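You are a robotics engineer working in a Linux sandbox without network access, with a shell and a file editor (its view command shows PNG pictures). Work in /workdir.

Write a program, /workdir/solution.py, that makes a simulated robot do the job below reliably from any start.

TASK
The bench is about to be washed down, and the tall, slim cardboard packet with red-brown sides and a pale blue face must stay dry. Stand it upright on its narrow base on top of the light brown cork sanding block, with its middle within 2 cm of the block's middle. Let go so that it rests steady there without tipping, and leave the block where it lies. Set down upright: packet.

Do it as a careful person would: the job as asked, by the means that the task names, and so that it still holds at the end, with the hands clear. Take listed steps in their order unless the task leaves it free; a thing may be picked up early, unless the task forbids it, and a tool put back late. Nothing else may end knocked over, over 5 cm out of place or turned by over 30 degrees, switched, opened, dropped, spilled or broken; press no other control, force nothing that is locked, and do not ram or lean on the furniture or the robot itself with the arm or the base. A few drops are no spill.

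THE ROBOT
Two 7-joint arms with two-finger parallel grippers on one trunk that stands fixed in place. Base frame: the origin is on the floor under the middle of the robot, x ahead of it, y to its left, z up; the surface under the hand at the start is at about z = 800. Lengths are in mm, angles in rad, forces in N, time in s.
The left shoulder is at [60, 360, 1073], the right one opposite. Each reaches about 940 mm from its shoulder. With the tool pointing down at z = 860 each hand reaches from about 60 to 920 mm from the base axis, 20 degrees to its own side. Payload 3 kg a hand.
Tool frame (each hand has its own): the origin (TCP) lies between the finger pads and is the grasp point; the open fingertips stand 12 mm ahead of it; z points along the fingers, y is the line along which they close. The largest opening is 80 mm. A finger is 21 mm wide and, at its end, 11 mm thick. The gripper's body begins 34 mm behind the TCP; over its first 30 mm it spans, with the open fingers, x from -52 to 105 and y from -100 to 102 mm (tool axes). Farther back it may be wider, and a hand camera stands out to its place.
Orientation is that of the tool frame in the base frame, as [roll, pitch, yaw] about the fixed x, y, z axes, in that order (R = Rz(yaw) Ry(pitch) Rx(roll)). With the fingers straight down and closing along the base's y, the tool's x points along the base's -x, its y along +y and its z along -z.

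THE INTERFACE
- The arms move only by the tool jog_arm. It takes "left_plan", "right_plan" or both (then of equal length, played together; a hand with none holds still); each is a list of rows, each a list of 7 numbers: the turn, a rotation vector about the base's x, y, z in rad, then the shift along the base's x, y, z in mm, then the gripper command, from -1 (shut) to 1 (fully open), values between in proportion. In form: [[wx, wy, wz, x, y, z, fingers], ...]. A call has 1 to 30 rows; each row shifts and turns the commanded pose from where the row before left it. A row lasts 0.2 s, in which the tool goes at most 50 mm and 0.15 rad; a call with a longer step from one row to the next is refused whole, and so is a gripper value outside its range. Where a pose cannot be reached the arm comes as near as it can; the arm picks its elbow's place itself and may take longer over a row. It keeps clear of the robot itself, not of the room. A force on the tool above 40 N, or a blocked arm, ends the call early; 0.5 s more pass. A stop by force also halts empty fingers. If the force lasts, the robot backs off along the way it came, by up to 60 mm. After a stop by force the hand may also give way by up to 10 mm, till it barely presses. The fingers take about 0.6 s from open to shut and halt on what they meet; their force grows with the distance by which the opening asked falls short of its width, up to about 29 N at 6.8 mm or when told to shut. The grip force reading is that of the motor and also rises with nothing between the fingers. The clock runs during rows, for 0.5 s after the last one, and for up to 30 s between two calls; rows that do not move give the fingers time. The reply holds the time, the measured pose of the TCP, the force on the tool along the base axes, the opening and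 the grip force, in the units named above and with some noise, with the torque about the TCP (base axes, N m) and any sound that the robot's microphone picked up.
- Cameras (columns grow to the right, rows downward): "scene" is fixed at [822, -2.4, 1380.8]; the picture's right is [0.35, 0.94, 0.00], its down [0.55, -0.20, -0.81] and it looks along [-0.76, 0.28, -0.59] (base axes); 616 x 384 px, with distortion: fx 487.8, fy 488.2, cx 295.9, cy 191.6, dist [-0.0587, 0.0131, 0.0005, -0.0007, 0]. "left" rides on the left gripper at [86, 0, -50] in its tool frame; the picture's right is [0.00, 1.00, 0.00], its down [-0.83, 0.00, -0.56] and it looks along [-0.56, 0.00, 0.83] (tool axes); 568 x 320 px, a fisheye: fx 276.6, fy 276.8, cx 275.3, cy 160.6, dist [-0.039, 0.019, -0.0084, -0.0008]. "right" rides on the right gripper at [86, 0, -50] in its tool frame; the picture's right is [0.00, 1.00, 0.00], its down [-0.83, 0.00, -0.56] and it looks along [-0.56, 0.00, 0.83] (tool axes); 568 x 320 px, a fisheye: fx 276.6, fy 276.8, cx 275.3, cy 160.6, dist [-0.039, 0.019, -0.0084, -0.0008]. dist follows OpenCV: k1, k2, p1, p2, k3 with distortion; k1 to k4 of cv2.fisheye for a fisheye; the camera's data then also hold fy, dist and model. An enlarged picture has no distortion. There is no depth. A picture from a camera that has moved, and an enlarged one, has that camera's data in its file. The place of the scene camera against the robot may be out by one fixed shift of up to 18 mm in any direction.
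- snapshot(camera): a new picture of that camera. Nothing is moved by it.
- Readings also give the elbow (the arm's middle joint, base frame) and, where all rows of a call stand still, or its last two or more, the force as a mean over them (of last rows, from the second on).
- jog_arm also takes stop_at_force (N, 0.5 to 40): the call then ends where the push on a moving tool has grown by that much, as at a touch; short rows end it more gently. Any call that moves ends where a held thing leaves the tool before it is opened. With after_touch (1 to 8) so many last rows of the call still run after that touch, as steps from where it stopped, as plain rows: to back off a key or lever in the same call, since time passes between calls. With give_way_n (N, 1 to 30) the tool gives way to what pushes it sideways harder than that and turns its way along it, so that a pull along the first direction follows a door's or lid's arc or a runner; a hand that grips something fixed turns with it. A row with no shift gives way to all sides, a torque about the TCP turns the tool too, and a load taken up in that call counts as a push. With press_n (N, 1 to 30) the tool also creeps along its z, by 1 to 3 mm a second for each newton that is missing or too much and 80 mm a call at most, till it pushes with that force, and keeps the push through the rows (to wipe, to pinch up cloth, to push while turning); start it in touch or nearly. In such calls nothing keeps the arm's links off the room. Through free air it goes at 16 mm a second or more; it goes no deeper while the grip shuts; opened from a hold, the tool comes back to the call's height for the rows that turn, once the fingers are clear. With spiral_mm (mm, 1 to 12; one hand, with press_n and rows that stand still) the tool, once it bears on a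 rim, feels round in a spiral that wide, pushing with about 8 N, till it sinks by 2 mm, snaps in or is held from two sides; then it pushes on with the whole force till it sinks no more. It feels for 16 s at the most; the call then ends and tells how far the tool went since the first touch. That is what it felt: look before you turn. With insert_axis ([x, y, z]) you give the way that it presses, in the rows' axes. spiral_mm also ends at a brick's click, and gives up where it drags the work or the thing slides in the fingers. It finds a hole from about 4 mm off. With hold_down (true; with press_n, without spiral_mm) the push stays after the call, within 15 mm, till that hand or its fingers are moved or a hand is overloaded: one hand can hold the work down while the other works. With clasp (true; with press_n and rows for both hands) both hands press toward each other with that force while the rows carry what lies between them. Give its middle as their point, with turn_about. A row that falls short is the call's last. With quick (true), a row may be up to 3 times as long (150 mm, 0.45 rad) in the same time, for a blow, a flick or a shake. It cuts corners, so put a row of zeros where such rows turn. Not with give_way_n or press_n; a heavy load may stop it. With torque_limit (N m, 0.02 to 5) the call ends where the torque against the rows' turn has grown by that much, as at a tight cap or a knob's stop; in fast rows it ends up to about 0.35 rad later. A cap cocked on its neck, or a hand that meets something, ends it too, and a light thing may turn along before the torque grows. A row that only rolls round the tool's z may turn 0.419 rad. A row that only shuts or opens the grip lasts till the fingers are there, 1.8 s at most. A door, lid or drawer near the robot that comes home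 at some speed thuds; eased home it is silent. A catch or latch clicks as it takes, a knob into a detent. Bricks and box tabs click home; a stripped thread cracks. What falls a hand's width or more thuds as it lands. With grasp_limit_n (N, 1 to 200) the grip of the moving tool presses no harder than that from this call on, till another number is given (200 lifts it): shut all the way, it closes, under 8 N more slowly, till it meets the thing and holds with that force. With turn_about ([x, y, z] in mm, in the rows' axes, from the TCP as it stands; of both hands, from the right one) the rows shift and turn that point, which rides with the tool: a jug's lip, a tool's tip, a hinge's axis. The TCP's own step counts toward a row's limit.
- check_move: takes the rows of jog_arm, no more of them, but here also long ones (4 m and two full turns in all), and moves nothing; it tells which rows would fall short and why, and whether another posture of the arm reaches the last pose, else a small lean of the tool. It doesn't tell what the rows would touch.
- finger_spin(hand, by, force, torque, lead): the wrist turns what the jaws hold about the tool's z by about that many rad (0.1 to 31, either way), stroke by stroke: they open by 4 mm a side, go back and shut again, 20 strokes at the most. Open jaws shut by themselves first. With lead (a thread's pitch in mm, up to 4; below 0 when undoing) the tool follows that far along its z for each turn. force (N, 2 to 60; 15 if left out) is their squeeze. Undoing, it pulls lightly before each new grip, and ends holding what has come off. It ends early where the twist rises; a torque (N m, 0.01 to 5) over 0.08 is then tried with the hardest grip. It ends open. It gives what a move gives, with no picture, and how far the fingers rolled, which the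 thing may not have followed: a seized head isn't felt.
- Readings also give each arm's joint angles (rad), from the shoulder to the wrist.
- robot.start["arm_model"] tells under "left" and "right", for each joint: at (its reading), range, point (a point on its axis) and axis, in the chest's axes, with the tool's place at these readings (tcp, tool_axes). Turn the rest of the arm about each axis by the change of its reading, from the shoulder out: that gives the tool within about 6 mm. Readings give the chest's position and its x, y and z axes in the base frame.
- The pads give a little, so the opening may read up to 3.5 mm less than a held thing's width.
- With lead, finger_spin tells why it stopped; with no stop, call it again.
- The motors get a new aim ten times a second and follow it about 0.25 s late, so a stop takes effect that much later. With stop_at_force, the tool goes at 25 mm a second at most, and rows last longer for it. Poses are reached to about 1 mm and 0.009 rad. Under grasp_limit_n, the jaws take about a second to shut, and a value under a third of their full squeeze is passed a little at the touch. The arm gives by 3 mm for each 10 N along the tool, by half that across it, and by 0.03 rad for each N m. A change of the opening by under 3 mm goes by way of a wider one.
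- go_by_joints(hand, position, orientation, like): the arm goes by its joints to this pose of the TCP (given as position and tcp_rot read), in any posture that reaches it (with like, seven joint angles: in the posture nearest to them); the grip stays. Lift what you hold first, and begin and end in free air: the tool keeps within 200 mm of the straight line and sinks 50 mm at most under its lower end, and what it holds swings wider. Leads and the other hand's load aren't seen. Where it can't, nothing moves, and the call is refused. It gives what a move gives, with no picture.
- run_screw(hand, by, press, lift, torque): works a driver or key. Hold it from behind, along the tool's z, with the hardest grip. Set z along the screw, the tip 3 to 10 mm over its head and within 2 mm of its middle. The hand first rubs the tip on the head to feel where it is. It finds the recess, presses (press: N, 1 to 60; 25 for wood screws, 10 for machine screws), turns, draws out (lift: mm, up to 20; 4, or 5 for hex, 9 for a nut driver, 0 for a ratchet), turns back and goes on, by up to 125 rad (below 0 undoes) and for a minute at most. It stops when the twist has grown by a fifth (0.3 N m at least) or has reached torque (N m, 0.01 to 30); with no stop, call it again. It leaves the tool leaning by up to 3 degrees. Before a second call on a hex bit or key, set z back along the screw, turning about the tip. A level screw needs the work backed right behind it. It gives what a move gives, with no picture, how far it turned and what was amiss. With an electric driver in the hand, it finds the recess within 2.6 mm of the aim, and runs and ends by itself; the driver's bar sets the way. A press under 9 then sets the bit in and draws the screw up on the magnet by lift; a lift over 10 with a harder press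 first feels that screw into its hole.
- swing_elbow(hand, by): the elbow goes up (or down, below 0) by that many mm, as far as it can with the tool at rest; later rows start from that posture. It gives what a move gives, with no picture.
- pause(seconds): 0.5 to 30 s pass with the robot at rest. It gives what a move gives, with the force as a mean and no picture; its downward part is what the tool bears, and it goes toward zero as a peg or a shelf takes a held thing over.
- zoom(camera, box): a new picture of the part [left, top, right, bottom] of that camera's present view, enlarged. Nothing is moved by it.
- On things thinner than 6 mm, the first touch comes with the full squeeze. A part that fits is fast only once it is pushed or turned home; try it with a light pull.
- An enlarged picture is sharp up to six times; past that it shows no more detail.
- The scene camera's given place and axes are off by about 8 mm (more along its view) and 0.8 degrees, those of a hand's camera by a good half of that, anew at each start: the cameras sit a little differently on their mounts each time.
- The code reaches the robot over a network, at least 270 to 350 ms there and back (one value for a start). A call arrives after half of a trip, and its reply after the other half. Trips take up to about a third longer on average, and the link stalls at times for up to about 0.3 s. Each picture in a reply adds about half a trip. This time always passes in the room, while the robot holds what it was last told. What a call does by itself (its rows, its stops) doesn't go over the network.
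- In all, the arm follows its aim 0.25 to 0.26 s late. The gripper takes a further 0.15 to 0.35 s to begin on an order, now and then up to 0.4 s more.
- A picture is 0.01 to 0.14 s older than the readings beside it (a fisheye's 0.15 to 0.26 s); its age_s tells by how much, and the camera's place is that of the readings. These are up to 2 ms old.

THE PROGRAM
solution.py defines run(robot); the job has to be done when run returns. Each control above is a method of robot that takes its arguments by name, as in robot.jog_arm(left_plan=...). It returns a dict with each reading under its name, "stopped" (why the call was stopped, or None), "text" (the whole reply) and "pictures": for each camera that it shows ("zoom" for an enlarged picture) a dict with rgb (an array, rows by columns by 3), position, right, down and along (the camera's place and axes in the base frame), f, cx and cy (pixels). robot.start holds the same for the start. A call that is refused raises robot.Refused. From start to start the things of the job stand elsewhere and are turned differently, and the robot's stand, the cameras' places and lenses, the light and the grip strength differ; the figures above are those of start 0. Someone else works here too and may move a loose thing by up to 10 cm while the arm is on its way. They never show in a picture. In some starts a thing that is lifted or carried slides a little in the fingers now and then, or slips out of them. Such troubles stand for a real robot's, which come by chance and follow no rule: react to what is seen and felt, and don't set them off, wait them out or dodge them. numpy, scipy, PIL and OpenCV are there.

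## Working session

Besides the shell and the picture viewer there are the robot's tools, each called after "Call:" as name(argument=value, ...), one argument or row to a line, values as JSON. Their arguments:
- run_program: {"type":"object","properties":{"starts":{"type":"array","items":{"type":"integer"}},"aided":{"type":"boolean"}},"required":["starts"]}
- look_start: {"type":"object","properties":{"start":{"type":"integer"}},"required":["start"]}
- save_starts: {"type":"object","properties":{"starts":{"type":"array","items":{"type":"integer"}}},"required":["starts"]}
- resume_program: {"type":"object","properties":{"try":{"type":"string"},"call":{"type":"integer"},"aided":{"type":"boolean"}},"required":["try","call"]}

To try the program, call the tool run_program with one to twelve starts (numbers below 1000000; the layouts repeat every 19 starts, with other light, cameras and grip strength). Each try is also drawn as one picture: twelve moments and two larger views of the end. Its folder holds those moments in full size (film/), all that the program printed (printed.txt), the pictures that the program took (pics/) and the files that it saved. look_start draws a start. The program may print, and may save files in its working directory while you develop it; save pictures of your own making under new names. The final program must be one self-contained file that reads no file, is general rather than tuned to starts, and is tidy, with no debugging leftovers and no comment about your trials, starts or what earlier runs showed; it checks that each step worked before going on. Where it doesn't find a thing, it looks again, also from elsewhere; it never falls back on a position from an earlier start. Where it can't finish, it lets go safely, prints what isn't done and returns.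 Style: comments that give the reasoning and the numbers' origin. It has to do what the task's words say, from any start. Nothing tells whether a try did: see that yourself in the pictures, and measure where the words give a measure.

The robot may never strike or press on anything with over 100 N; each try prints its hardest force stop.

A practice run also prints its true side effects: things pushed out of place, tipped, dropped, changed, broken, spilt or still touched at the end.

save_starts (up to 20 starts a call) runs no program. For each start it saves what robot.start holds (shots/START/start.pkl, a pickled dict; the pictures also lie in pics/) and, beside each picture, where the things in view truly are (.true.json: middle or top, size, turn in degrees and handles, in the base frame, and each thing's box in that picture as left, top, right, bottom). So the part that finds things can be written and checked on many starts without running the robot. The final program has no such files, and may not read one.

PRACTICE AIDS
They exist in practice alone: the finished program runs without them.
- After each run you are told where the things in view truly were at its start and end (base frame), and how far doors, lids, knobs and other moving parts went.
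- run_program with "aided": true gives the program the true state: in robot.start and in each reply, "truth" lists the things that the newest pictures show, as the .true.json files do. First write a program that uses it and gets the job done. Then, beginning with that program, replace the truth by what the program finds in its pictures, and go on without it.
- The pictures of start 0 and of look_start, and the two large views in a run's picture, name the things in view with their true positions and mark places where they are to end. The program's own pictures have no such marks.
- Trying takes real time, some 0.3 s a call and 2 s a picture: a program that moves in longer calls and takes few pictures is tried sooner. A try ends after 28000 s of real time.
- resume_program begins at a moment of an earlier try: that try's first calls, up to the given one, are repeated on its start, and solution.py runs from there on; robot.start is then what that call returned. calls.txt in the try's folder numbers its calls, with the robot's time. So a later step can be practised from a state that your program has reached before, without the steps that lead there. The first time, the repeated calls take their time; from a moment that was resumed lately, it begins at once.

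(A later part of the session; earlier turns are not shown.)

```bash
cd /workdir; cat dev/part2_job.py
```

```text
# -------------------------------------------------------------------- moving

SIDE = {"left": 1, "right": -1}
SHOULDER = {"left": np.array([60.0, 360.0]), "right": np.array([60.0, -360.0])}
# From the arm's link lengths, a hand pointing down gets 745 mm from its shoulder at the
# height of the standing packet's top plus room to let go; 715 keeps the elbow bent.
# Nearer than 240 mm the elbow is folded shut.
REACH = (240.0, 715.0)
ROW_TIME = 0.2
POINTING_DOWN = np.diag([-1.0, 1.0, -1.0])
OPEN, SHUT = 1.0, -1.0


class Setback(Exception):
    """A step did not work out; the job goes on from a fresh look."""


def tool_axes(yaw, lean=0.0):
    """Fingers down; at yaw 0 they close along y and the camera looks away from the robot."""
    return spin(yaw * UP) @ spin([0.0, lean, 0.0]) @ POINTING_DOWN


def beyond_reach(hand, *points):
    """By how much the worst of these points misses the hand's range; below 0 is inside."""
    radii = [np.linalg.norm(point[:2] - SHOULDER[hand]) for point in points]
    return max(REACH[0] - min(radii), max(radii) - REACH[1])


class Hand:
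    """One arm with its gripper and camera."""

    def __init__(self, robot, name, readings):
        self.robot, self.name, self.readings = robot, name, readings
        self.fingers = OPEN
        self.camera_shift = np.zeros(3)     # correction of the camera's place, tool axes

    def read(self, what):
        return np.array(self.readings[f"{self.name}_{what}"], float)

    @property
    def position(self):
        return self.read("position")

    @property
    def axes(self):
        return Rotation.from_euler("xyz", self.read("tcp_rot")).as_matrix()

    @property
    def yaw(self):
        return heading(self.axes[:, 1]) - np.pi / 2

    def bearing(self, point):
        return heading(point[:2] - SHOULDER[self.name])

    def wrist_yaw(self, yaw, point):
        """yaw or its opposite, whichever is the smaller turn and suits the wrist at point.

        The last joint's nearer stop is 2.08 rad from the arm's own direction.
        """
        now = wrap(self.yaw - self.bearing(self.position))
        offset = now + wrap(yaw - self.bearing(point) - now, np.pi)
        return self.bearing(point) + (offset if abs(offset) < 1.85 else wrap(offset, np.pi))

    def jog(self, rows, **options):
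        """Play rows of (turn, shift); True if nothing stopped them."""
        plan = [[*map(float, row), self.fingers] for row in rows]
        reply = self.robot.jog_arm(**{f"{self.name}_plan": plan}, **options)
        self.readings.update(reply)
        return not reply["stopped"]

    def move(self, position, axes=None, speed=200.0, turn_rate=0.6, guard=None):
        """Go straight to a pose, easing in and out; True if the hand got there.

        With guard, a change of the force by that much ends the move.
        """
        axes = self.axes if axes is None else axes
        step = np.r_[Rotation.from_matrix(axes @ self.axes.T).as_rotvec(), position - self.position]
        if guard:
            speed = min(speed, 25.0)        # the robot's own limit for guarded moves
        seconds = max(np.linalg.norm(step[3:]) / speed, np.linalg.norm(step[:3]) / turn_rate)
        count = max(1, int(np.ceil(seconds / ROW_TIME)))
        legs = -(-count // 27)              # 30 rows a call: 27, 2 for easing, 1 to settle
        shares = np.convolve(np.ones(-(-count // legs)), [0.3, 0.4, 0.3, 0.0])
        rows = np.outer(shares / shares.sum(), step / legs)
        for _ in range(legs):
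            if not self.jog(rows, **({"stop_at_force": guard} if guard else {})):
                return False
        return np.linalg.norm(position - self.position) < 15

    def go(self, position, axes=None, **options):
        """A move through free air, which has to arrive."""
        if not self.move(position, axes, **options):
            raise Setback(f"the {self.name} hand did not get to {np.round(position)}")

    def rise(self, height, **options):
        """Straight up to that height, if the hand is lower."""
        if self.position[2] < height - 3:
            self.move(np.r_[self.position[:2], height], **options)

    def set_fingers(self, command, **options):
        self.fingers = command
        self.jog(np.zeros((2, 6)), **options)

    def load(self):
        """The weight that the hand bears, as a mean at rest."""
        self.readings.update(self.robot.pause(seconds=0.6))
        return -self.read("force")[2]

    def look(self):
        picture = self.robot.snapshot(camera=self.name)["pictures"][self.name]
        return View(picture, self.axes @ self.camera_shift)


# ------------------------------------------------------------------- the job

FOUND = 0.72             # agreement from which a fit counts; 1 is a perfect match
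TRAVEL_HEIGHT = 1170.0   # fingertips 65 mm above the packet even when it is on the block
# Places to look from (x, |y|, z, lean): the camera looks 34 degrees ahead of the fingers,
# so the hand leans back to take in the bench's near edge too.
LOOKOUTS = [(340, 260, 1280, 0.26), (500, 190, 1260, 0.45), (340, 480, 1280, 0.26)]
PARKED = (340, 560, 1280, 0.26)
GRIP_DEPTH = 27.0        # TCP below the packet's top; the palm is 34 mm behind the TCP
MOST_SLIDE = 18.0        # of the 39 mm that the fingers overlap; after more, grip anew
CLEARANCE = 16.0         # carried base over the block's top: room for a few small slides
CARRY_HEIGHT = BLOCK_TOP + CLEARANCE
# Landing at 200 mm/s would tip a 40 x 262 mm box, so it is carried at well under half that.
CARRY_SPEED = 80.0
TOUCH = 3.0              # above the force noise (0.5 N), under the packet's weight (5 N)
CENTRED = 10.0           # accepted offset on the block: half of what the task allows


class Job:
    def __init__(self, robot):
        readings = dict(robot.start)
        self.hands = {name: Hand(robot, name, readings) for name in SIDE}
        self.hand = None        # the hand at work
        self.block = None       # where the block was last seen
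        self.in_hand = None     # the held packet's pose in tool axes, as last seen

    # Looking for things

    def post(self, hand, lookout):
        x, y, z, lean = lookout
        if hand.position[2] < TRAVEL_HEIGHT:
            hand.rise(TRAVEL_HEIGHT, speed=120.0)
        self.turn_toward(hand, np.array([x, SIDE[hand.name] * y, z]), 0.0, lean)

    def turn_toward(self, hand, position, yaw, lean=0.0, **options):
        """Go to a pose, turning the way round that keeps the wrist off its stops."""
        start = hand.bearing(hand.position) + wrap(hand.yaw - hand.bearing(hand.position))
        end = hand.bearing(position) + wrap(yaw - hand.bearing(position))
        if abs(end - start) > 2.8:
            hand.go((hand.position + position) / 2, tool_axes((start + end) / 2), **options)
        hand.go(position, tool_axes(end, lean), **options)

    def survey(self):
        """Find the packet and the block with both hands' cameras, from further places if need be."""
        for lookout in LOOKOUTS:
            # The hand at work goes first: it may be on the other's side.
            for hand in sorted(self.hands.values(), key=lambda hand: hand is not self.hand):
                self.post(hand, lookout)
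            views = [hand.look() for hand in self.hands.values()]
            packet = self.find_packet(views)
            if packet.score < FOUND:
                missing = "packet"
            elif not self.find_block([view.without(PACKET, packet) for view in views]):
                missing = "block"
            else:
                return packet
        raise Setback(f"the {missing} is not to be seen")

    def find_packet(self, views):
        packet = search(views, PACKET, STANDING)
        if self.block is not None:
            packet = best_of([packet, search(views, PACKET, STANDING, BLOCK_TOP, self.block.centre, 60)])
        if packet.score < 0.85:
            for rest in (ON_FACE, ON_SIDE):
                lying = search(views, PACKET, rest)
                if lying.score > 0.45:      # it may be propped up on something
                    packet = best_of([packet, lying] + [
                        refine(view, PACKET, lying, [8, 8, 8], [0.1, 0.1, 0.1]) for view in views])
        return packet

    def find_block(self, views, within=None):
        """Update the block's pose; True if it was found."""
        if self.block is not None:
            # Where it was, a part of it is enough: the packet may be hiding the rest.
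            block = best_of(refine(view, BLOCK, self.block, [7, 7, 0], [0, 0, 0.05], doubt=0.05)
                            for view in views)
            if block.score >= FOUND and np.linalg.norm(block.centre - self.block.centre) < 25:
                self.block = block
                return True
        block = search(views, BLOCK, STANDING, BENCH, self.block.centre if within else None, within)
        if block.score >= FOUND:
            self.block = block
        return block.score >= FOUND

    def employ(self, name):
        """Put one hand to work and the other out of its way."""
        self.hand = self.hands[name]
        self.idle = next(hand for hand in self.hands.values() if hand is not self.hand)
        self.post(self.idle, PARKED)

    # Picking up

    def pick(self, packet):
        hand = self.hand
        floor = BLOCK_TOP if base_of(packet)[2] > BENCH + 15 else BENCH
        top = floor + PACKET_SIZE[2]
        # Hover till a picture taken on the spot shows the packet right below.
        for _ in range(5):
            yaw = hand.wrist_yaw(heading(packet.axes[:, 0]), packet.centre)
            self.turn_toward(hand, np.r_[packet.centre[:2], top + 58], yaw)
            packet = search([hand.look()], PACKET, STANDING, floor, hand.position, 120)
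            if packet.score < FOUND:
                raise Setback("the packet is not where it was")
            if (np.linalg.norm((packet.centre - hand.position)[:2]) < 4
                    and abs(wrap(heading(packet.axes[:, 0]) - hand.yaw, np.pi)) < 0.06):
                break
        else:
            raise Setback("the packet does not keep still")
        if not hand.move(np.r_[packet.centre[:2], top - GRIP_DEPTH], tool_axes(yaw), guard=2 * TOUCH):
            raise Setback("the hand met something on its way down")

        depth = top - hand.position[2]
        self.in_hand = Pose(np.array([0, 0, PACKET.half[2] - depth]), POINTING_DOWN)
        try:
            self.see_in_hand(hand.look())
            hand.set_fingers(SHUT, grasp_limit_n=200)
            if abs(hand.read("width") - PACKET_SIZE[1]) > 4:
                raise Setback("the fingers did not close on the packet's faces")
            self.see_in_hand(hand.look())
        except Setback:
            self.let_go()
            raise
        # The packet is now midway between the fingers and still on its floor. Where the
        # picture puts it otherwise, that is the error of the camera's place.
        centre, axes, _ = self.in_hand
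        error = (centre + axes[:, 2] * (PACKET.half[2] - depth)) * [0, 1, 1]
        hand.camera_shift = hand.camera_shift - error
        self.in_hand = Pose(centre - error, axes)
        hand.move(hand.position + (CARRY_HEIGHT - floor) * UP, speed=60.0)

    def see_in_hand(self, view, swings=(0.0,)):
        """Fit the packet between the fingers, where it may have slid down or swung."""
        tcp, tool = self.hand.position, self.hand.axes
        centre, axes, _ = self.in_hand
        pivot = -centre @ axes
        fits = []
        for swing, slide in itertools.product(swings, (0.0, 14.0, 28.0)):
            turned = tool @ spin([0.0, swing, 0.0])
            guess = Pose(tcp + turned @ centre - slide * UP, turned @ axes)
            spread = np.where(np.abs(axes[1]) > 0.7, 0.04, 0.015)
            fits.append(refine(view, PACKET, guess, [5, 5, 6], spread, pivot, doubt=0.05))
        packet = best_of(fits)
        if packet.score < 0.85 and len(swings) == 1:
            return self.see_in_hand(view, (0.0, -0.12, 0.12, -0.25, 0.25))
        if packet.score < FOUND:
            raise Setback("the packet is not to be seen between the fingers")
        self.in_hand = Pose((packet.centre - tcp) @ tool, tool.T @ packet.axes)

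    # Carrying and setting down

    @property
    def held(self):
        """The held packet's pose in the base frame."""
        tool = self.hand.axes
        return Pose(self.hand.position + tool @ self.in_hand.centre, tool @ self.in_hand.axes)

    def check_grip(self):
        if self.hand.read("width") < PACKET_SIZE[1] - 10:
            self.in_hand = None
            raise Setback("the packet slipped out of the fingers")

    def observe(self):
        """See how the packet hangs and where the block is; False if the block is not found.

        Both come from one picture, so that the camera's errors cancel between them.
        """
        self.check_grip()
        view = self.hand.look()
        self.see_in_hand(view)
        # Whoever moves the block moves it 100 mm at most.
        return (self.find_block([view.without(PACKET, self.held)], 130)
                or self.find_block([self.idle.look().without(PACKET, self.held)], 130))

    def bring(self, base, yaw=None, **options):
        """Move the held packet's base to a point, upright, the hand turning to yaw."""
        hand, packet = self.hand, self.held
        # Under 2 degrees a tilt is mostly the camera's error, and harmless on letting go.
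        if tilt_of(packet) > 0.035:
            level = Rotation.align_vectors([UP], [packet.axes[:, 2]])[0].as_matrix()
        else:
            level = np.eye(3)
        turn = 0.0 if yaw is None else (
            wrap(yaw - hand.bearing(base)) + hand.bearing(base)
            - wrap(hand.yaw - hand.bearing(hand.position)) - hand.bearing(hand.position))
        offset = hand.position - base_of(packet)
        start, axes = base_of(packet), hand.axes
        legs = 2 if abs(turn) > 2.8 else 1
        for leg in range(1, legs + 1):
            change = spin(turn * leg / legs * UP) @ level
            arrived = hand.move(start + (base - start) * leg / legs + change @ offset, change @ axes,
                                **{"speed": CARRY_SPEED, "turn_rate": 0.35, **options})
            self.check_grip()
            if not arrived:
                return False
        return True

    def gap_to_block(self, point):
        """Distance of a point from the block's outline seen from above; below 0 is inside."""
        return np.max(np.abs((point - self.block.centre) @ self.block.axes)[:2] - BLOCK.half[:2])

    def gate(self):
        """A point beside the block, and the direction from the block to it.

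        A packet that slipped while half over the block's edge would tip. So the edge is
        crossed squarely and with the packet's thin way, which keeps that stretch short
        and has a finger on the side to which it would fall.
        """
        base, block = base_of(self.held), self.block
        options = []
        for axis, sign in itertools.product((0, 1), (-1, 1)):
            normal = sign * block.axes[:, axis]
            point = np.r_[(block.centre + normal * (BLOCK.half[axis] + 50))[:2], CARRY_HEIGHT]
            behind = max(0.0, 30 + BLOCK.half[axis] - normal @ (base - block.centre))
            # Nearer the robot than either thing has stood, the bench may end.
            inward = max(0.0, min(base[0], block.centre[0]) - point[0])
            cost = (np.linalg.norm(point - base) + 4 * behind + 2 * inward + 30 * (axis == 0)
                    + 5 * max(0.0, beyond_reach(self.hand.name, point)))
            options.append((cost, point, normal))
        return min(options, key=lambda option: option[0])[1:]

    def deliver(self):
        """Carry the packet over the block and stand it there, looking before each move."""
        hand = self.hand
        for _ in range(12):
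            if not self.observe():
                raise Setback("the block is not where it was")
            base, block = base_of(self.held), self.block
            middle = np.r_[block.centre[:2], CARRY_HEIGHT]
            above = self.gap_to_block(base) < -15
            slide = self.in_hand.centre[2] - (PACKET.half[2] - GRIP_DEPTH)
            if slide > MOST_SLIDE and not above:
                raise Setback("the packet has slid too far down in the fingers")
            if base[2] < CARRY_HEIGHT - 5:
                self.bring(np.r_[base[:2], CARRY_HEIGHT])
            elif beyond_reach(hand.name, middle) > 25:
                return self.hand_over()
            elif above:
                # Lined up with the block, the whole base has support.
                yaw = hand.wrist_yaw(heading(block.axes[:, 0]), middle)
                if np.linalg.norm((middle - base)[:2]) > 5 or abs(wrap(yaw - hand.yaw)) > 0.1:
                    self.bring(middle, yaw, guard=TOUCH)
                elif self.lower_onto(BLOCK_TOP, middle):
                    return self.let_go()
            else:
                gate, normal = self.gate()
                yaw = hand.wrist_yaw(heading(normal) + np.pi / 2, middle)
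                at_gate = np.linalg.norm(gate - base) < 20 and abs(wrap(yaw - hand.yaw)) < 0.2
                if at_gate or self.gap_to_block(base) < 20:
                    self.bring(middle, yaw if at_gate else None, guard=TOUCH)
                else:
                    self.bring(gate, yaw)
        raise Setback("the packet could not be lined up with the block")

    def hand_over(self):
        """Stand the packet on the bench, on the way to the block, where both hands reach."""
        start = base_of(self.held)
        stops = [np.r_[(start + share * (self.block.centre - start))[:2], CARRY_HEIGHT]
                 for share in np.linspace(0, 1, 21)]
        stop = min(stops, key=lambda point: max(beyond_reach(name, point) for name in SIDE)
                   + 1000 * (self.gap_to_block(point) < 80))
        self.bring(stop, self.hand.wrist_yaw(self.hand.yaw, stop))
        self.put_aside()

    def lower_onto(self, floor, point):
        """Lower the packet at point; True once something at that height bears it."""
        hand = self.hand
        weight = hand.load()
        for _ in range(3):
            touched = not self.bring(np.r_[point[:2], floor - 8], speed=12.0, guard=TOUCH)
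            if not touched:
                break
            # The arm gives 0.3 mm a newton, so 1.5 mm more hands the weight over.
            hand.move(hand.position - 1.5 * UP)
            if hand.load() < max(0.4 * weight, 1.0):
                self.check_grip()
                self.see_in_hand(hand.look())
                if abs(base_of(self.held)[2] - floor) < 10:
                    return True
                break
        self.bring(np.r_[base_of(self.held)[:2], CARRY_HEIGHT])
        return False

    def put_aside(self):
        """Stand the held packet on the bench, clear of the block, and let go."""
        for _ in range(4):
            self.observe()
            base = base_of(self.held)
            # The base's corners are 43 mm from its middle.
            if self.gap_to_block(base) < 45 or tilt_of(self.held) > 0.05:
                self.bring(np.r_[base[:2], CARRY_HEIGHT])
                if self.gap_to_block(base) < 45:
                    self.bring(self.gate()[0], guard=TOUCH)
            elif self.lower_onto(BENCH, base):
                return self.let_go()
        raise Setback("no place was found to stand the packet")

    def let_go(self):
        self.hand.set_fingers(OPEN)
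        self.in_hand = None
        self.hand.rise(self.hand.position[2] + 85, speed=60.0)

    def offset_on_block(self):
        """From just above the released packet: how far its middle is from the block's."""
        view = self.hand.look()
        packet = search([view], PACKET, STANDING, BLOCK_TOP, self.hand.position, 30)
        if packet.score < FOUND or not self.find_block([view.without(PACKET, packet)], 30):
            raise Setback("the packet is not seen standing on the block")
        return np.linalg.norm((packet.centre - self.block.centre)[:2])

    # Standing a fallen packet up

    def stand_up(self, packet):
        raise Setback("the packet has fallen over")

    # The whole

    def attempt(self):
        """One go at the job from a fresh look; True when it is done."""
        packet = self.survey()
        if tilt_of(packet) > 0.5:
            self.stand_up(packet)
            return False
        # Best is a hand that reaches both things; else the packet's hand passes it on.
        self.employ(min(SIDE, key=lambda name: (
            max(0.0, beyond_reach(name, packet.centre)),
            beyond_reach(name, packet.centre, self.block.centre))))
        self.pick(packet)
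        self.deliver()
        if self.gap_to_block(self.hand.position) > 0:
            return False                    # handed over
        offset = self.offset_on_block()
        if offset > CENTRED:
            raise Setback(f"the packet stands {offset:.0f} mm off the block's middle")
        # With the hands out of the way, it has to be standing there still.
        packet = self.survey()
        if tilt_of(packet) > 0.1 or np.linalg.norm((packet.centre - self.block.centre)[:2]) > 25:
            raise Setback("the packet did not stay on the block")
        print(f"Done: the packet stands on the block, {offset:.0f} mm from its middle.")
        return True

    def recover(self):
        """Get the working hand empty and clear without dropping anything."""
        hand = self.hand
        if hand is None:
            return
        if self.in_hand is not None:
            try:
                self.put_aside()
            except Setback as why:
                print(f"Setback: {why}.")
        if self.in_hand is not None:
            # Lower by touch alone, so that it is never let go in the air.
            hand.move(hand.position - 90 * UP, guard=TOUCH)
            self.let_go()
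        # Rise before opening: a packet that just slipped out may be rocking below.
        hand.rise(TRAVEL_HEIGHT, speed=80.0)
        hand.set_fingers(OPEN)


def run(robot):
    job, trouble = Job(robot), "too many steps were needed"
    for _ in range(10):
        try:
            if job.attempt():
                return
        except (Setback, robot.Refused) as why:
            trouble = why
            print(f"Setback: {why}.")
            job.recover()
    print(f"Not done: the packet is not known to stand on the block ({trouble}).")
```

```bash
cd /workdir; cat dev/part3_dev.py; cat dev/build.sh; cat show.py; cat dev/t2.py
```

```text
# ---- development logging (not in the final program)
import pickle, time, traceback
class _Spy:
    def __init__(s, r):
        s._r = r; s.start = r.start; s.Refused = r.Refused; s.T = {}; s.shots = []; s.last = dict(r.start); s.see(r.start)
    def see(s, o):
        t = o.get('truth') or []
        for x in (t if isinstance(t, list) else t['things']): s.T[x['name']] = x
    def __getattr__(s, name):
        def call(**kw):
            o = getattr(s._r, name)(**kw); s.see(o); s.last.update({k: v for k, v in o.items() if k not in ('pictures', 'truth')})
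            who = [f.name for f in traceback.extract_stack()[:-1] if f.name not in ('<module>', 'run', '_run', 'attempt', 'jog', '<listcomp>')][-4:]
            p = s.T.get('lawn feed packet', {}); b = s.T.get('sanding block', {})
            tr = f"P {p.get('centre')} {p.get('yaw')} {p.get('tilt')} B {b.get('centre')} {b.get('yaw')}".replace('.0', '') if p else ''
            if name == 'snapshot':
                s.shots.append(dict(who=who, pic=o['pictures'][kw['camera']], cam=kw['camera'], T=dict(s.T), last=dict(s.last)))
                _log(f"  snap{len(s.shots)-1} {kw['camera']} {'/'.join(who)}")
            else:
                h = 'left' if 'left_plan' in kw else 'right' if 'right_plan' in kw else (_J[0].hand.name if _J and _J[0].hand else 'left')
                _log(f"{o.get('t')} {'/'.join(who)} {h[0]} {o.get(h+'_position')} F{o.get(h+'_force')} w{o.get(h+'_width')} {(o.get('stopped') or '')[11:70]} {[str(o[k])[:90] for k in o if 'reach' in k] or ''} {tr}")
            return o
        return call
_J = []
def _log(t):
    with open('log.txt', 'a') as f: print(t, file=f)
def _wrap(name, fmt):
    f = getattr(Job, name)
    def g(self, *a, **k):
        t = time.process_time(); r = f(self, *a, **k); _log(f'    {name}: {fmt(self, r)} ({time.process_time()-t:.1f}s)'); return r
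    g.__name__ = name; setattr(Job, name, g)
def _p(p): return f"{p.centre.round()} yaw {np.degrees(heading(p.axes[:,0])):.0f} tilt {np.degrees(tilt_of(p)):.1f} s={p.score:.2f}"
_wrap('find_packet', lambda s, r: _p(r))
_wrap('find_block', lambda s, r: f"{r} {_p(s.block) if s.block else None}")
_wrap('see_in_hand', lambda s, r: f"rel {s.in_hand.centre.round(1)} base {base_of(s.held).round()} tilt {np.degrees(tilt_of(s.held)):.1f} shift {s.hand.camera_shift.round(1)}")
_init = Job.__init__
def _i(self, r): _init(self, r); _J[:] = [self]
Job.__init__ = _i
_run = run
_print = print
def print(*a, **k):
    _print(*a, **k)
    if 'file' not in k: _log('>>> ' + ' '.join(map(str, a)))
def run(robot):
    spy = _Spy(robot)
    try:
        if 'prepare' in globals(): prepare(spy)
        _run(spy)
    finally:
        pickle.dump(spy.shots, open('shots.pkl', 'wb'))
#!/bin/bash
cd /workdir/dev; cat part0_head.py <(echo) part1_vision.py part2_job.py "$@" > ../solution.py; python3 -m py_compile ../solution.py
import pickle,cv2,numpy as np,sys
def mont(ims,cols,fn,w=568,h=320):
    ims=[cv2.resize(i,(w,h),interpolation=cv2.INTER_AREA) if i.shape[:2]!=(h,w) else i for i in ims]
    while len(ims)%cols: ims.append(ims[0]*0)
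    cv2.imwrite(fn,np.vstack([np.hstack(ims[j:j+cols]) for j in range(0,len(ims),cols)])[:,:,::-1])
if __name__=='__main__':
    ims=[]
    for a in sys.argv[1:]:
        r,tags=a.split(':')
        for e in pickle.load(open(f'runs/{r}/data.pkl','rb')):
            for c,p in e['pics'].items():
                if e['tag'] in tags.split(',') and c!='scene':
                    im=p['rgb'].copy(); cv2.putText(im,f"{r[4:]} {e['tag']} {c}",(5,20),0,.6,(0,255,255),2); ims.append(im)
    mont(ims,3,'pics/show.png')
from t1 import *
sys.path.insert(0,'..'); from show import mont
def draw(v,box,p,im,col):
    eye=(v.eye-p.centre)@p.axes; f=np.r_[-eye,eye]-np.tile(box.half,2)>0
    for x,y in v.project(box.edge_points[f[box.face_a]|f[box.face_b]]@p.axes.T+p.centre): cv2.circle(im,(int(round(x)),int(round(y))),1,col,-1)
if __name__=='__main__':
  ims=[]; ref=None
  for n,e,P,K in load('00[34]*',['above','down','lifted','stage','over','end']):
    h=e['h']; v=View(e['pics'][h]); tag=e['tag']; im=e['pics'][h]['rgb'].copy(); out=''
    tcp=np.array(e['last'][h+'_position']); R=Rotation.from_euler('xyz',e['last'][h+'_tcp_rot']).as_matrix()
    if tag in('above','end'):
        p=search([v],PACKET,np.eye(3),BENCH if P.centre[2]<945 else BLOCK_TOP,tcp,120)
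    else:
        if e['last'][h+'_width']<30: continue
        A=R@np.diag([1,-1,-1.])
        p=max((refine(v,PACKET,Pose(tcp+R[:,2]*(105+d),A),[5,4,6],[.012,.025,.02],[0,0,105],0.05) for d in(0,14,28)),key=lambda p:p.score)
    draw(v,PACKET,p,im,(0,255,0)); base=p.centre-131*p.axes[:,2]-(P.centre-131*UP)
    out=f'base {base.round()} '+err(p,P)
    if tag in('stage','over','end'):
        k=search([v.without(PACKET,p)],BLOCK,np.eye(3),BENCH,K.centre,120) if tag=='stage' else refine(v.without(PACKET,p),BLOCK,Pose(np.r_[(p.centre-131*p.axes[:,2])[:2],815] if abs(K.centre-P.centre)[:2].max()<10 else K.centre,K.axes),[7,7,0],[0,0,.05],doubt=0.05); draw(v,BLOCK,k,im,(0,255,255)); out+=' | B '+err(k,K)+f' rel {(k.centre-K.centre-base)[:2].round()}'
    print(n,tag,out)
    cv2.putText(im,f'{n} {tag}',(5,20),0,.6,(0,255,255),2); cv2.imwrite(f'../pics/fit_{n}_{tag}.png',im[:,:,::-1])
```

```bash
cd /workdir; cut -c1-230 runs/005_start4/log.txt | head -120
```

```text
1.5 survey/post/rise/move l [597.1, 341.2, 1169.7] F[-0.2, 0.2, -0.5] w80.3   P [517, 143, 931] 71 0 B [396, -67, 815] 156
4.6 post/turn_toward/go/move l [341.7, 261.8, 1279.1] F[0.4, 0.4, -0.8] w80.3   P [517, 143, 931] 71 0 B [396, -67, 815] 156
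6.2 survey/post/rise/move r [510.9, -173.3, 1169.6] F[-0.4, 0.2, 0.0] w80.1   P [517, 143, 931] 71 0 B [396, -67, 815] 156
8.9 post/turn_toward/go/move r [342.3, -258.9, 1279.0] F[0.6, -0.2, 0.3] w80.1   P [517, 143, 931] 71 0 B [396, -67, 815] 156
  snap0 left _run_module_as_main/_run_code/survey/look
  snap1 right _run_module_as_main/_run_code/survey/look
    find_packet: [517. 142. 931.] yaw 68 tilt 0.0 s=0.87 (1.4s)
    find_block: True [404. -66. 815.] yaw 155 tilt 0.0 s=0.94 (1.2s)
15.7 post/turn_toward/go/move r [338.6, -561.2, 1282.0] F[0.0, -0.2, 0.1] w80.1   P [517, 143, 931] 71 0 B [396, -67, 815] 156
19.5 pick/turn_toward/go/move l [515.7, 139.8, 1120.4] F[0.3, 0.3, -0.1] w80.3   P [517, 143, 931] 71 0 B [396, -67, 815] 156
  snap2 left _run_module_as_main/_run_code/pick/look
22.5 pick/turn_toward/go/move l [515.7, 152.0, 1120.9] F[-0.5, -1.0, 0.0] w80.3   P [517, 143, 931] 71 0 B [396, -67, 815] 156
  snap3 left _run_module_as_main/_run_code/pick/look
28.9 _run_module_as_main/_run_code/pick/move l [515.3, 148.0, 1034.8] F[0.0, -0.4, -0.1] w80.3   P [517, 143, 931] 71 0 B [396, -67, 815] 156
  snap4 left _run_module_as_main/_run_code/pick/look
    see_in_hand: rel [ -3.6   0.7 108.6] base [515. 150. 795.] tilt 0.5 shift [0. 0. 0.] (1.2s)
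32.7 _run_module_as_main/_run_code/pick/set_fingers l [515.8, 147.9, 1035.0] F[-0.1, -0.4, 0.6] w40.0   P [515, 143, 931] 71 0 B [396, -67, 815] 156
  snap5 left _run_module_as_main/_run_code/pick/look
    see_in_hand: rel [ -4.1   3.8 108.7] base [515. 150. 795.] tilt 1.0 shift [0. 0. 0.] (0.9s)
36.5 _run_module_as_main/_run_code/pick/move l [514.8, 148.8, 1080.1] F[-0.3, 0.6, -4.4] w39.9   P [514, 145, 976] 71 0 B [396, -67, 815] 156
  snap6 left _run_code/deliver/observe/look
    see_in_hand: rel [ -4.6  -0.8 104.4] base [517. 151. 845.] tilt 0.7 shift [ 0.  -4.3 -4.9] (0.9s)
    find_block: False [404. -66. 815.] yaw 155 tilt 0.0 s=0.94 (0.2s)
  snap7 right _run_code/deliver/observe/look
    find_block: True [396. -59. 815.] yaw 156 tilt 0.0 s=0.86 (0.2s)
42.0 _run_code/deliver/bring/move l [484.7, 102.3, 1081.4] F[-0.5, 0.4, -0.7] w0.0 row 11 (left hand): the held thing left the tool; the comma  P [499, 124, 931] 56 0 B [396, -67, 815] 156
>>> Setback: the packet slipped out of the fingers.
44.7 _run_code/recover/rise/move l [485.4, 101.8, 1168.3] F[-0.6, 0.6, 0.4] w0.0   P [499, 124, 931] 56 0 B [396, -67, 815] 156
46.6 _run_module_as_main/_run_code/recover/set_fingers l [485.4, 101.7, 1168.3] F[0.1, -0.1, -0.1] w79.9   P [499, 124, 931] 56 0 B [396, -67, 815] 156
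49.4 post/turn_toward/go/move l [339.6, 260.2, 1282.2] F[-1.8, 0.4, 0.1] w79.9   P [499, 124, 931] 56 0 B [396, -67, 815] 156
52.5 post/turn_toward/go/move r [339.0, -260.4, 1278.3] F[0.4, 0.7, -0.4] w80.1   P [499, 124, 931] 56 0 B [396, -67, 815] 156
  snap8 left _run_module_as_main/_run_code/survey/look
  snap9 right _run_module_as_main/_run_code/survey/look
    find_packet: [547. 203. 839.] yaw -151 tilt 92.8 s=0.84 (41.8s)
    find_block: True [406. -73. 815.] yaw 156 tilt 0.0 s=0.96 (0.3s)
>>> Setback: the packet has fallen over.
84.8 _run_module_as_main/_run_code/recover/set_fingers l [339.7, 260.1, 1282.0] F[-0.3, 0.5, -0.6] w79.9   P [499, 124, 931] 56 0 B [396, -67, 815] 156
86.5 post/turn_toward/go/move l [339.8, 260.2, 1279.5] F[0.7, 0.9, 0.0] w79.9   P [499, 124, 931] 56 0 B [396, -67, 815] 156
88.2 post/turn_toward/go/move r [341.1, -260.3, 1280.5] F[-0.3, 0.1, -0.1] w80.1   P [499, 124, 931] 56 0 B [396, -67, 815] 156
  snap10 left _run_module_as_main/_run_code/survey/look
  snap11 right _run_module_as_main/_run_code/survey/look
    find_packet: [544. 199. 843.] yaw 175 tilt 90.7 s=0.85 (35.3s)
    find_block: True [407. -74. 815.] yaw 156 tilt 0.0 s=0.95 (0.4s)
>>> Setback: the packet has fallen over.
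120.5 _run_module_as_main/_run_code/recover/set_fingers l [339.7, 260.2, 1279.5] F[0.2, -0.3, 0.8] w79.9   P [499, 124, 931] 56 0 B [396, -67, 815] 156
122.2 post/turn_toward/go/move l [340.1, 259.8, 1279.2] F[-0.5, 0.1, -0.4] w79.9   P [499, 124, 931] 56 0 B [396, -67, 815] 156
123.9 post/turn_toward/go/move r [340.2, -259.6, 1280.6] F[-0.7, -0.2, -0.3] w80.1   P [499, 124, 931] 56 0 B [396, -67, 815] 156
  snap12 left _run_module_as_main/_run_code/survey/look
  snap13 right _run_module_as_main/_run_code/survey/look
    find_packet: [551. 209. 840.] yaw 85 tilt 88.1 s=0.83 (40.6s)
    find_block: True [407. -74. 815.] yaw 156 tilt 0.0 s=0.94 (0.4s)
>>> Setback: the packet has fallen over.
156.2 _run_module_as_main/_run_code/recover/set_fingers l [340.0, 259.9, 1279.3] F[0.2, 0.5, -1.1] w79.9   P [499, 124, 931] 56 0 B [396, -67, 815] 156
157.8 post/turn_toward/go/move l [340.2, 259.9, 1280.9] F[0.1, 0.6, 0.5] w79.9   P [499, 124, 931] 56 0 B [396, -67, 815] 156
159.5 post/turn_toward/go/move r [339.8, -258.6, 1280.4] F[0.2, 0.0, 0.3] w80.1   P [499, 124, 931] 56 0 B [396, -67, 815] 156
  snap14 left _run_module_as_main/_run_code/survey/look
  snap15 right _run_module_as_main/_run_code/survey/look
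    find_packet: [546. 201. 840.] yaw -171 tilt 91.5 s=0.85 (40.1s)
    find_block: True [407. -74. 815.] yaw 156 tilt 0.0 s=0.95 (0.5s)
>>> Setback: the packet has fallen over.
191.8 _run_module_as_main/_run_code/recover/set_fingers l [340.2, 259.8, 1280.9] F[-0.4, 0.7, -0.1] w79.9   P [499, 124, 931] 56 0 B [396, -67, 815] 156
193.5 post/turn_toward/go/move l [339.8, 259.8, 1279.9] F[0.3, -0.1, 0.0] w79.9   P [499, 124, 931] 56 0 B [396, -67, 815] 156
195.1 post/turn_toward/go/move r [340.2, -260.9, 1279.2] F[-0.6, 0.9, 0.7] w80.1   P [499, 124, 931] 56 0 B [396, -67, 815] 156
  snap16 left _run_module_as_main/_run_code/survey/look
  snap17 right _run_module_as_main/_run_code/survey/look
    find_packet: [498. 125. 931.] yaw 57 tilt 0.0 s=0.85 (2.6s)
    find_block: True [407. -74. 815.] yaw 155 tilt 0.0 s=0.95 (0.5s)
202.4 post/turn_toward/go/move r [338.9, -562.2, 1280.6] F[-0.1, 0.2, -0.8] w80.1   P [499, 124, 931] 56 0 B [396, -67, 815] 156
205.7 pick/turn_toward/go/move l [496.0, 126.7, 1121.4] F[-0.7, 0.0, 0.0] w79.9   P [499, 124, 931] 56 0 B [396, -67, 815] 156
  snap18 left _run_module_as_main/_run_code/pick/look
208.3 pick/turn_toward/go/move l [504.8, 129.5, 1119.0] F[0.1, -0.4, -0.6] w79.9   P [499, 124, 931] 56 0 B [396, -67, 815] 156
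  snap19 left _run_module_as_main/_run_code/pick/look
214.2 _run_module_as_main/_run_code/pick/move l [506.0, 130.4, 1035.2] F[0.3, 0.5, 0.2] w79.9   P [499, 124, 931] 56 0 B [396, -67, 815] 156
  snap20 left _run_module_as_main/_run_code/pick/look
    see_in_hand: rel [  1.3   1.8 103.7] base [503. 129. 801.] tilt 0.9 shift [ 0.  -4.3 -4.9] (1.1s)
217.7 _run_module_as_main/_run_code/pick/set_fingers l [505.8, 130.7, 1035.2] F[-0.3, 0.4, -0.6] w40.0   P [500, 124, 931] 55 0 B [396, -67, 815] 156
  snap21 left _run_module_as_main/_run_code/pick/look
    see_in_hand: rel [  1.7   0.  104. ] base [504. 129. 800.] tilt 0.7 shift [ 0.  -4.3 -4.9] (0.9s)
221.4 _run_module_as_main/_run_code/pick/move l [505.2, 130.9, 1081.5] F[-0.2, 0.5, -4.7] w39.7   P [500, 124, 977] 55 0 B [396, -67, 815] 156
  snap22 left _run_code/deliver/observe/look
    see_in_hand: rel [  0.7  -0.3 103.6] base [505. 129. 847.] tilt 0.7 shift [ 0.  -4.5 -4.7] (1.1s)
    find_block: False [407. -74. 815.] yaw 155 tilt 0.0 s=0.95 (0.3s)
  snap23 right _run_code/deliver/observe/look
    find_block: True [396. -59. 815.] yaw 157 tilt 0.0 s=0.86 (0.2s)
228.7 _run_code/deliver/bring/move l [444.5, 34.5, 1081.1] F[0.0, 0.6, -0.4] w0.0 row 19 (left hand): the held thing left the tool; the comma  P [452, 62, 931] 8 0 B [396, -67, 815] 156
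>>> Setback: the packet slipped out of the fingers.
231.3 _run_code/recover/rise/move l [445.9, 34.9, 1169.3] F[0.7, 0.8, 0.1] w0.0   P [452, 62, 931] 8 0 B [396, -67, 815] 156
233.4 _run_module_as_main/_run_code/recover/set_fingers l [445.9, 34.9, 1169.2] F[-0.2, -0.6, -0.7] w79.9   P [452, 62, 931] 8 0 B [396, -67, 815] 156
236.2 post/turn_toward/go/move l [338.2, 261.7, 1279.8] F[1.1, -0.4, 0.3] w79.9   P [452, 62, 931] 8 0 B [396, -67, 815] 156
239.3 post/turn_toward/go/move r [339.9, -259.3, 1280.6] F[-0.4, 0.7, -0.8] w80.1   P [452, 62, 931] 8 0 B [396, -67, 815] 156
  snap24 left _run_module_as_main/_run_code/survey/look
  snap25 right _run_module_as_main/_run_code/survey/look
    find_packet: [453.  63. 931.] yaw 8 tilt 0.0 s=0.90 (2.8s)
    find_block: True [406. -74. 815.] yaw 156 tilt 0.0 s=0.95 (0.5s)
246.7 post/turn_toward/go/move r [341.3, -559.6, 1278.7] F[0.6, -0.4, 1.1] w80.1   P [452, 62, 931] 8 0 B [396, -67, 815] 156
249.6 pick/turn_toward/go/move l [453.3, 60.2, 1120.4] F[0.4, 0.5, -0.5] w79.9   P [452, 62, 931] 8 0 B [396, -67, 815] 156
  snap26 left _run_module_as_main/_run_code/pick/look
252.2 pick/turn_toward/go/move l [458.4, 63.4, 1120.3] F[-0.7, 0.5, -0.3] w79.9   P [452, 62, 931] 8 0 B [396, -67, 815] 156
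  snap27 left _run_module_as_main/_run_code/pick/look
258.2 _run_module_as_main/_run_code/pick/move l [459.3, 61.0, 1035.6] F[0.6, 0.2, 0.5] w79.9   P [452, 62, 931] 8 0 B [396, -67, 815] 156
  snap28 left _run_module_as_main/_run_code/pick/look
    see_in_hand: rel [ -0.6   0.9 104.8] base [458.  62. 800.] tilt 0.5 shift [ 0.  -4.5 -4.7] (1.1s)
261.7 _run_module_as_main/_run_code/pick/set_fingers l [459.3, 61.2, 1035.7] F[-0.7, 1.8, 0.4] w40.2   P [452, 61, 931] 8 0 B [396, -67, 815] 156
  snap29 left _run_module_as_main/_run_code/pick/look
    see_in_hand: rel [-1.300e+00 -1.000e-01  1.049e+02] base [459.  62. 800.] tilt 0.5 shift [ 0.  -4.5 -4.7] (0.8s)
265.7 _run_module_as_main/_run_code/pick/move l [460.3, 60.8, 1081.2] F[0.2, -0.5, -0.1] w0.2 row 7 (left hand): the held thing left the tool; the comman  P [453, 58, 931] 8 0 B [396, -67, 815] 156
>>> Setback: the packet slipped out of the fingers.
268.4 _run_code/recover/rise/move l [458.4, 61.0, 1170.3] F[-0.2, 0.5, -0.6] w0.2   P [453, 58, 931] 8 0 B [396, -67, 815] 156
270.2 _run_module_as_main/_run_code/recover/set_fingers l [458.4, 61.0, 1170.3] F[0.3, 0.5, -0.7] w80.0   P [453, 58, 931] 8 0 B [396, -67, 815] 156
273.1 post/turn_toward/go/move l [342.9, 259.4, 1279.9] F[-0.7, -1.0, 0.4] w80.0   P [453, 58, 931] 8 0 B [396, -67, 815] 156
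276.1 post/turn_toward/go/move r [340.1, -261.0, 1276.4] F[0.4, -0.2, -0.6] w80.1   P [453, 58, 931] 8 0 B [396, -67, 815] 156
  snap30 left _run_module_as_main/_run_code/survey/look
  snap31 right _run_module_as_main/_run_code/survey/look
    find_packet: [455.  59. 931.] yaw 7 tilt 0.0 s=0.91 (2.1s)
    find_block: True [406. -73. 815.] yaw 156 tilt 0.0 s=0.95 (0.5s)
282.9 post/turn_toward/go/move r [338.4, -558.9, 1282.7] F[0.2, 0.0, 0.9] w80.1   P [453, 58, 931] 8 0 B [396, -67, 815] 156
285.8 pick/turn_toward/go/move l [452.4, 60.5, 1119.8] F[0.3, 0.3, -0.5] w80.0   P [453, 58, 931] 8 0 B [396, -67, 815] 156
  snap32 left _run_module_as_main/_run_code/pick/look
288.5 pick/turn_toward/go/move l [462.8, 58.0, 1120.0] F[0.4, -0.5, -0.8] w80.0   P [453, 58, 931] 8 0 B [396, -67, 815] 156
  snap33 left _run_module_as_main/_run_code/pick/look
```

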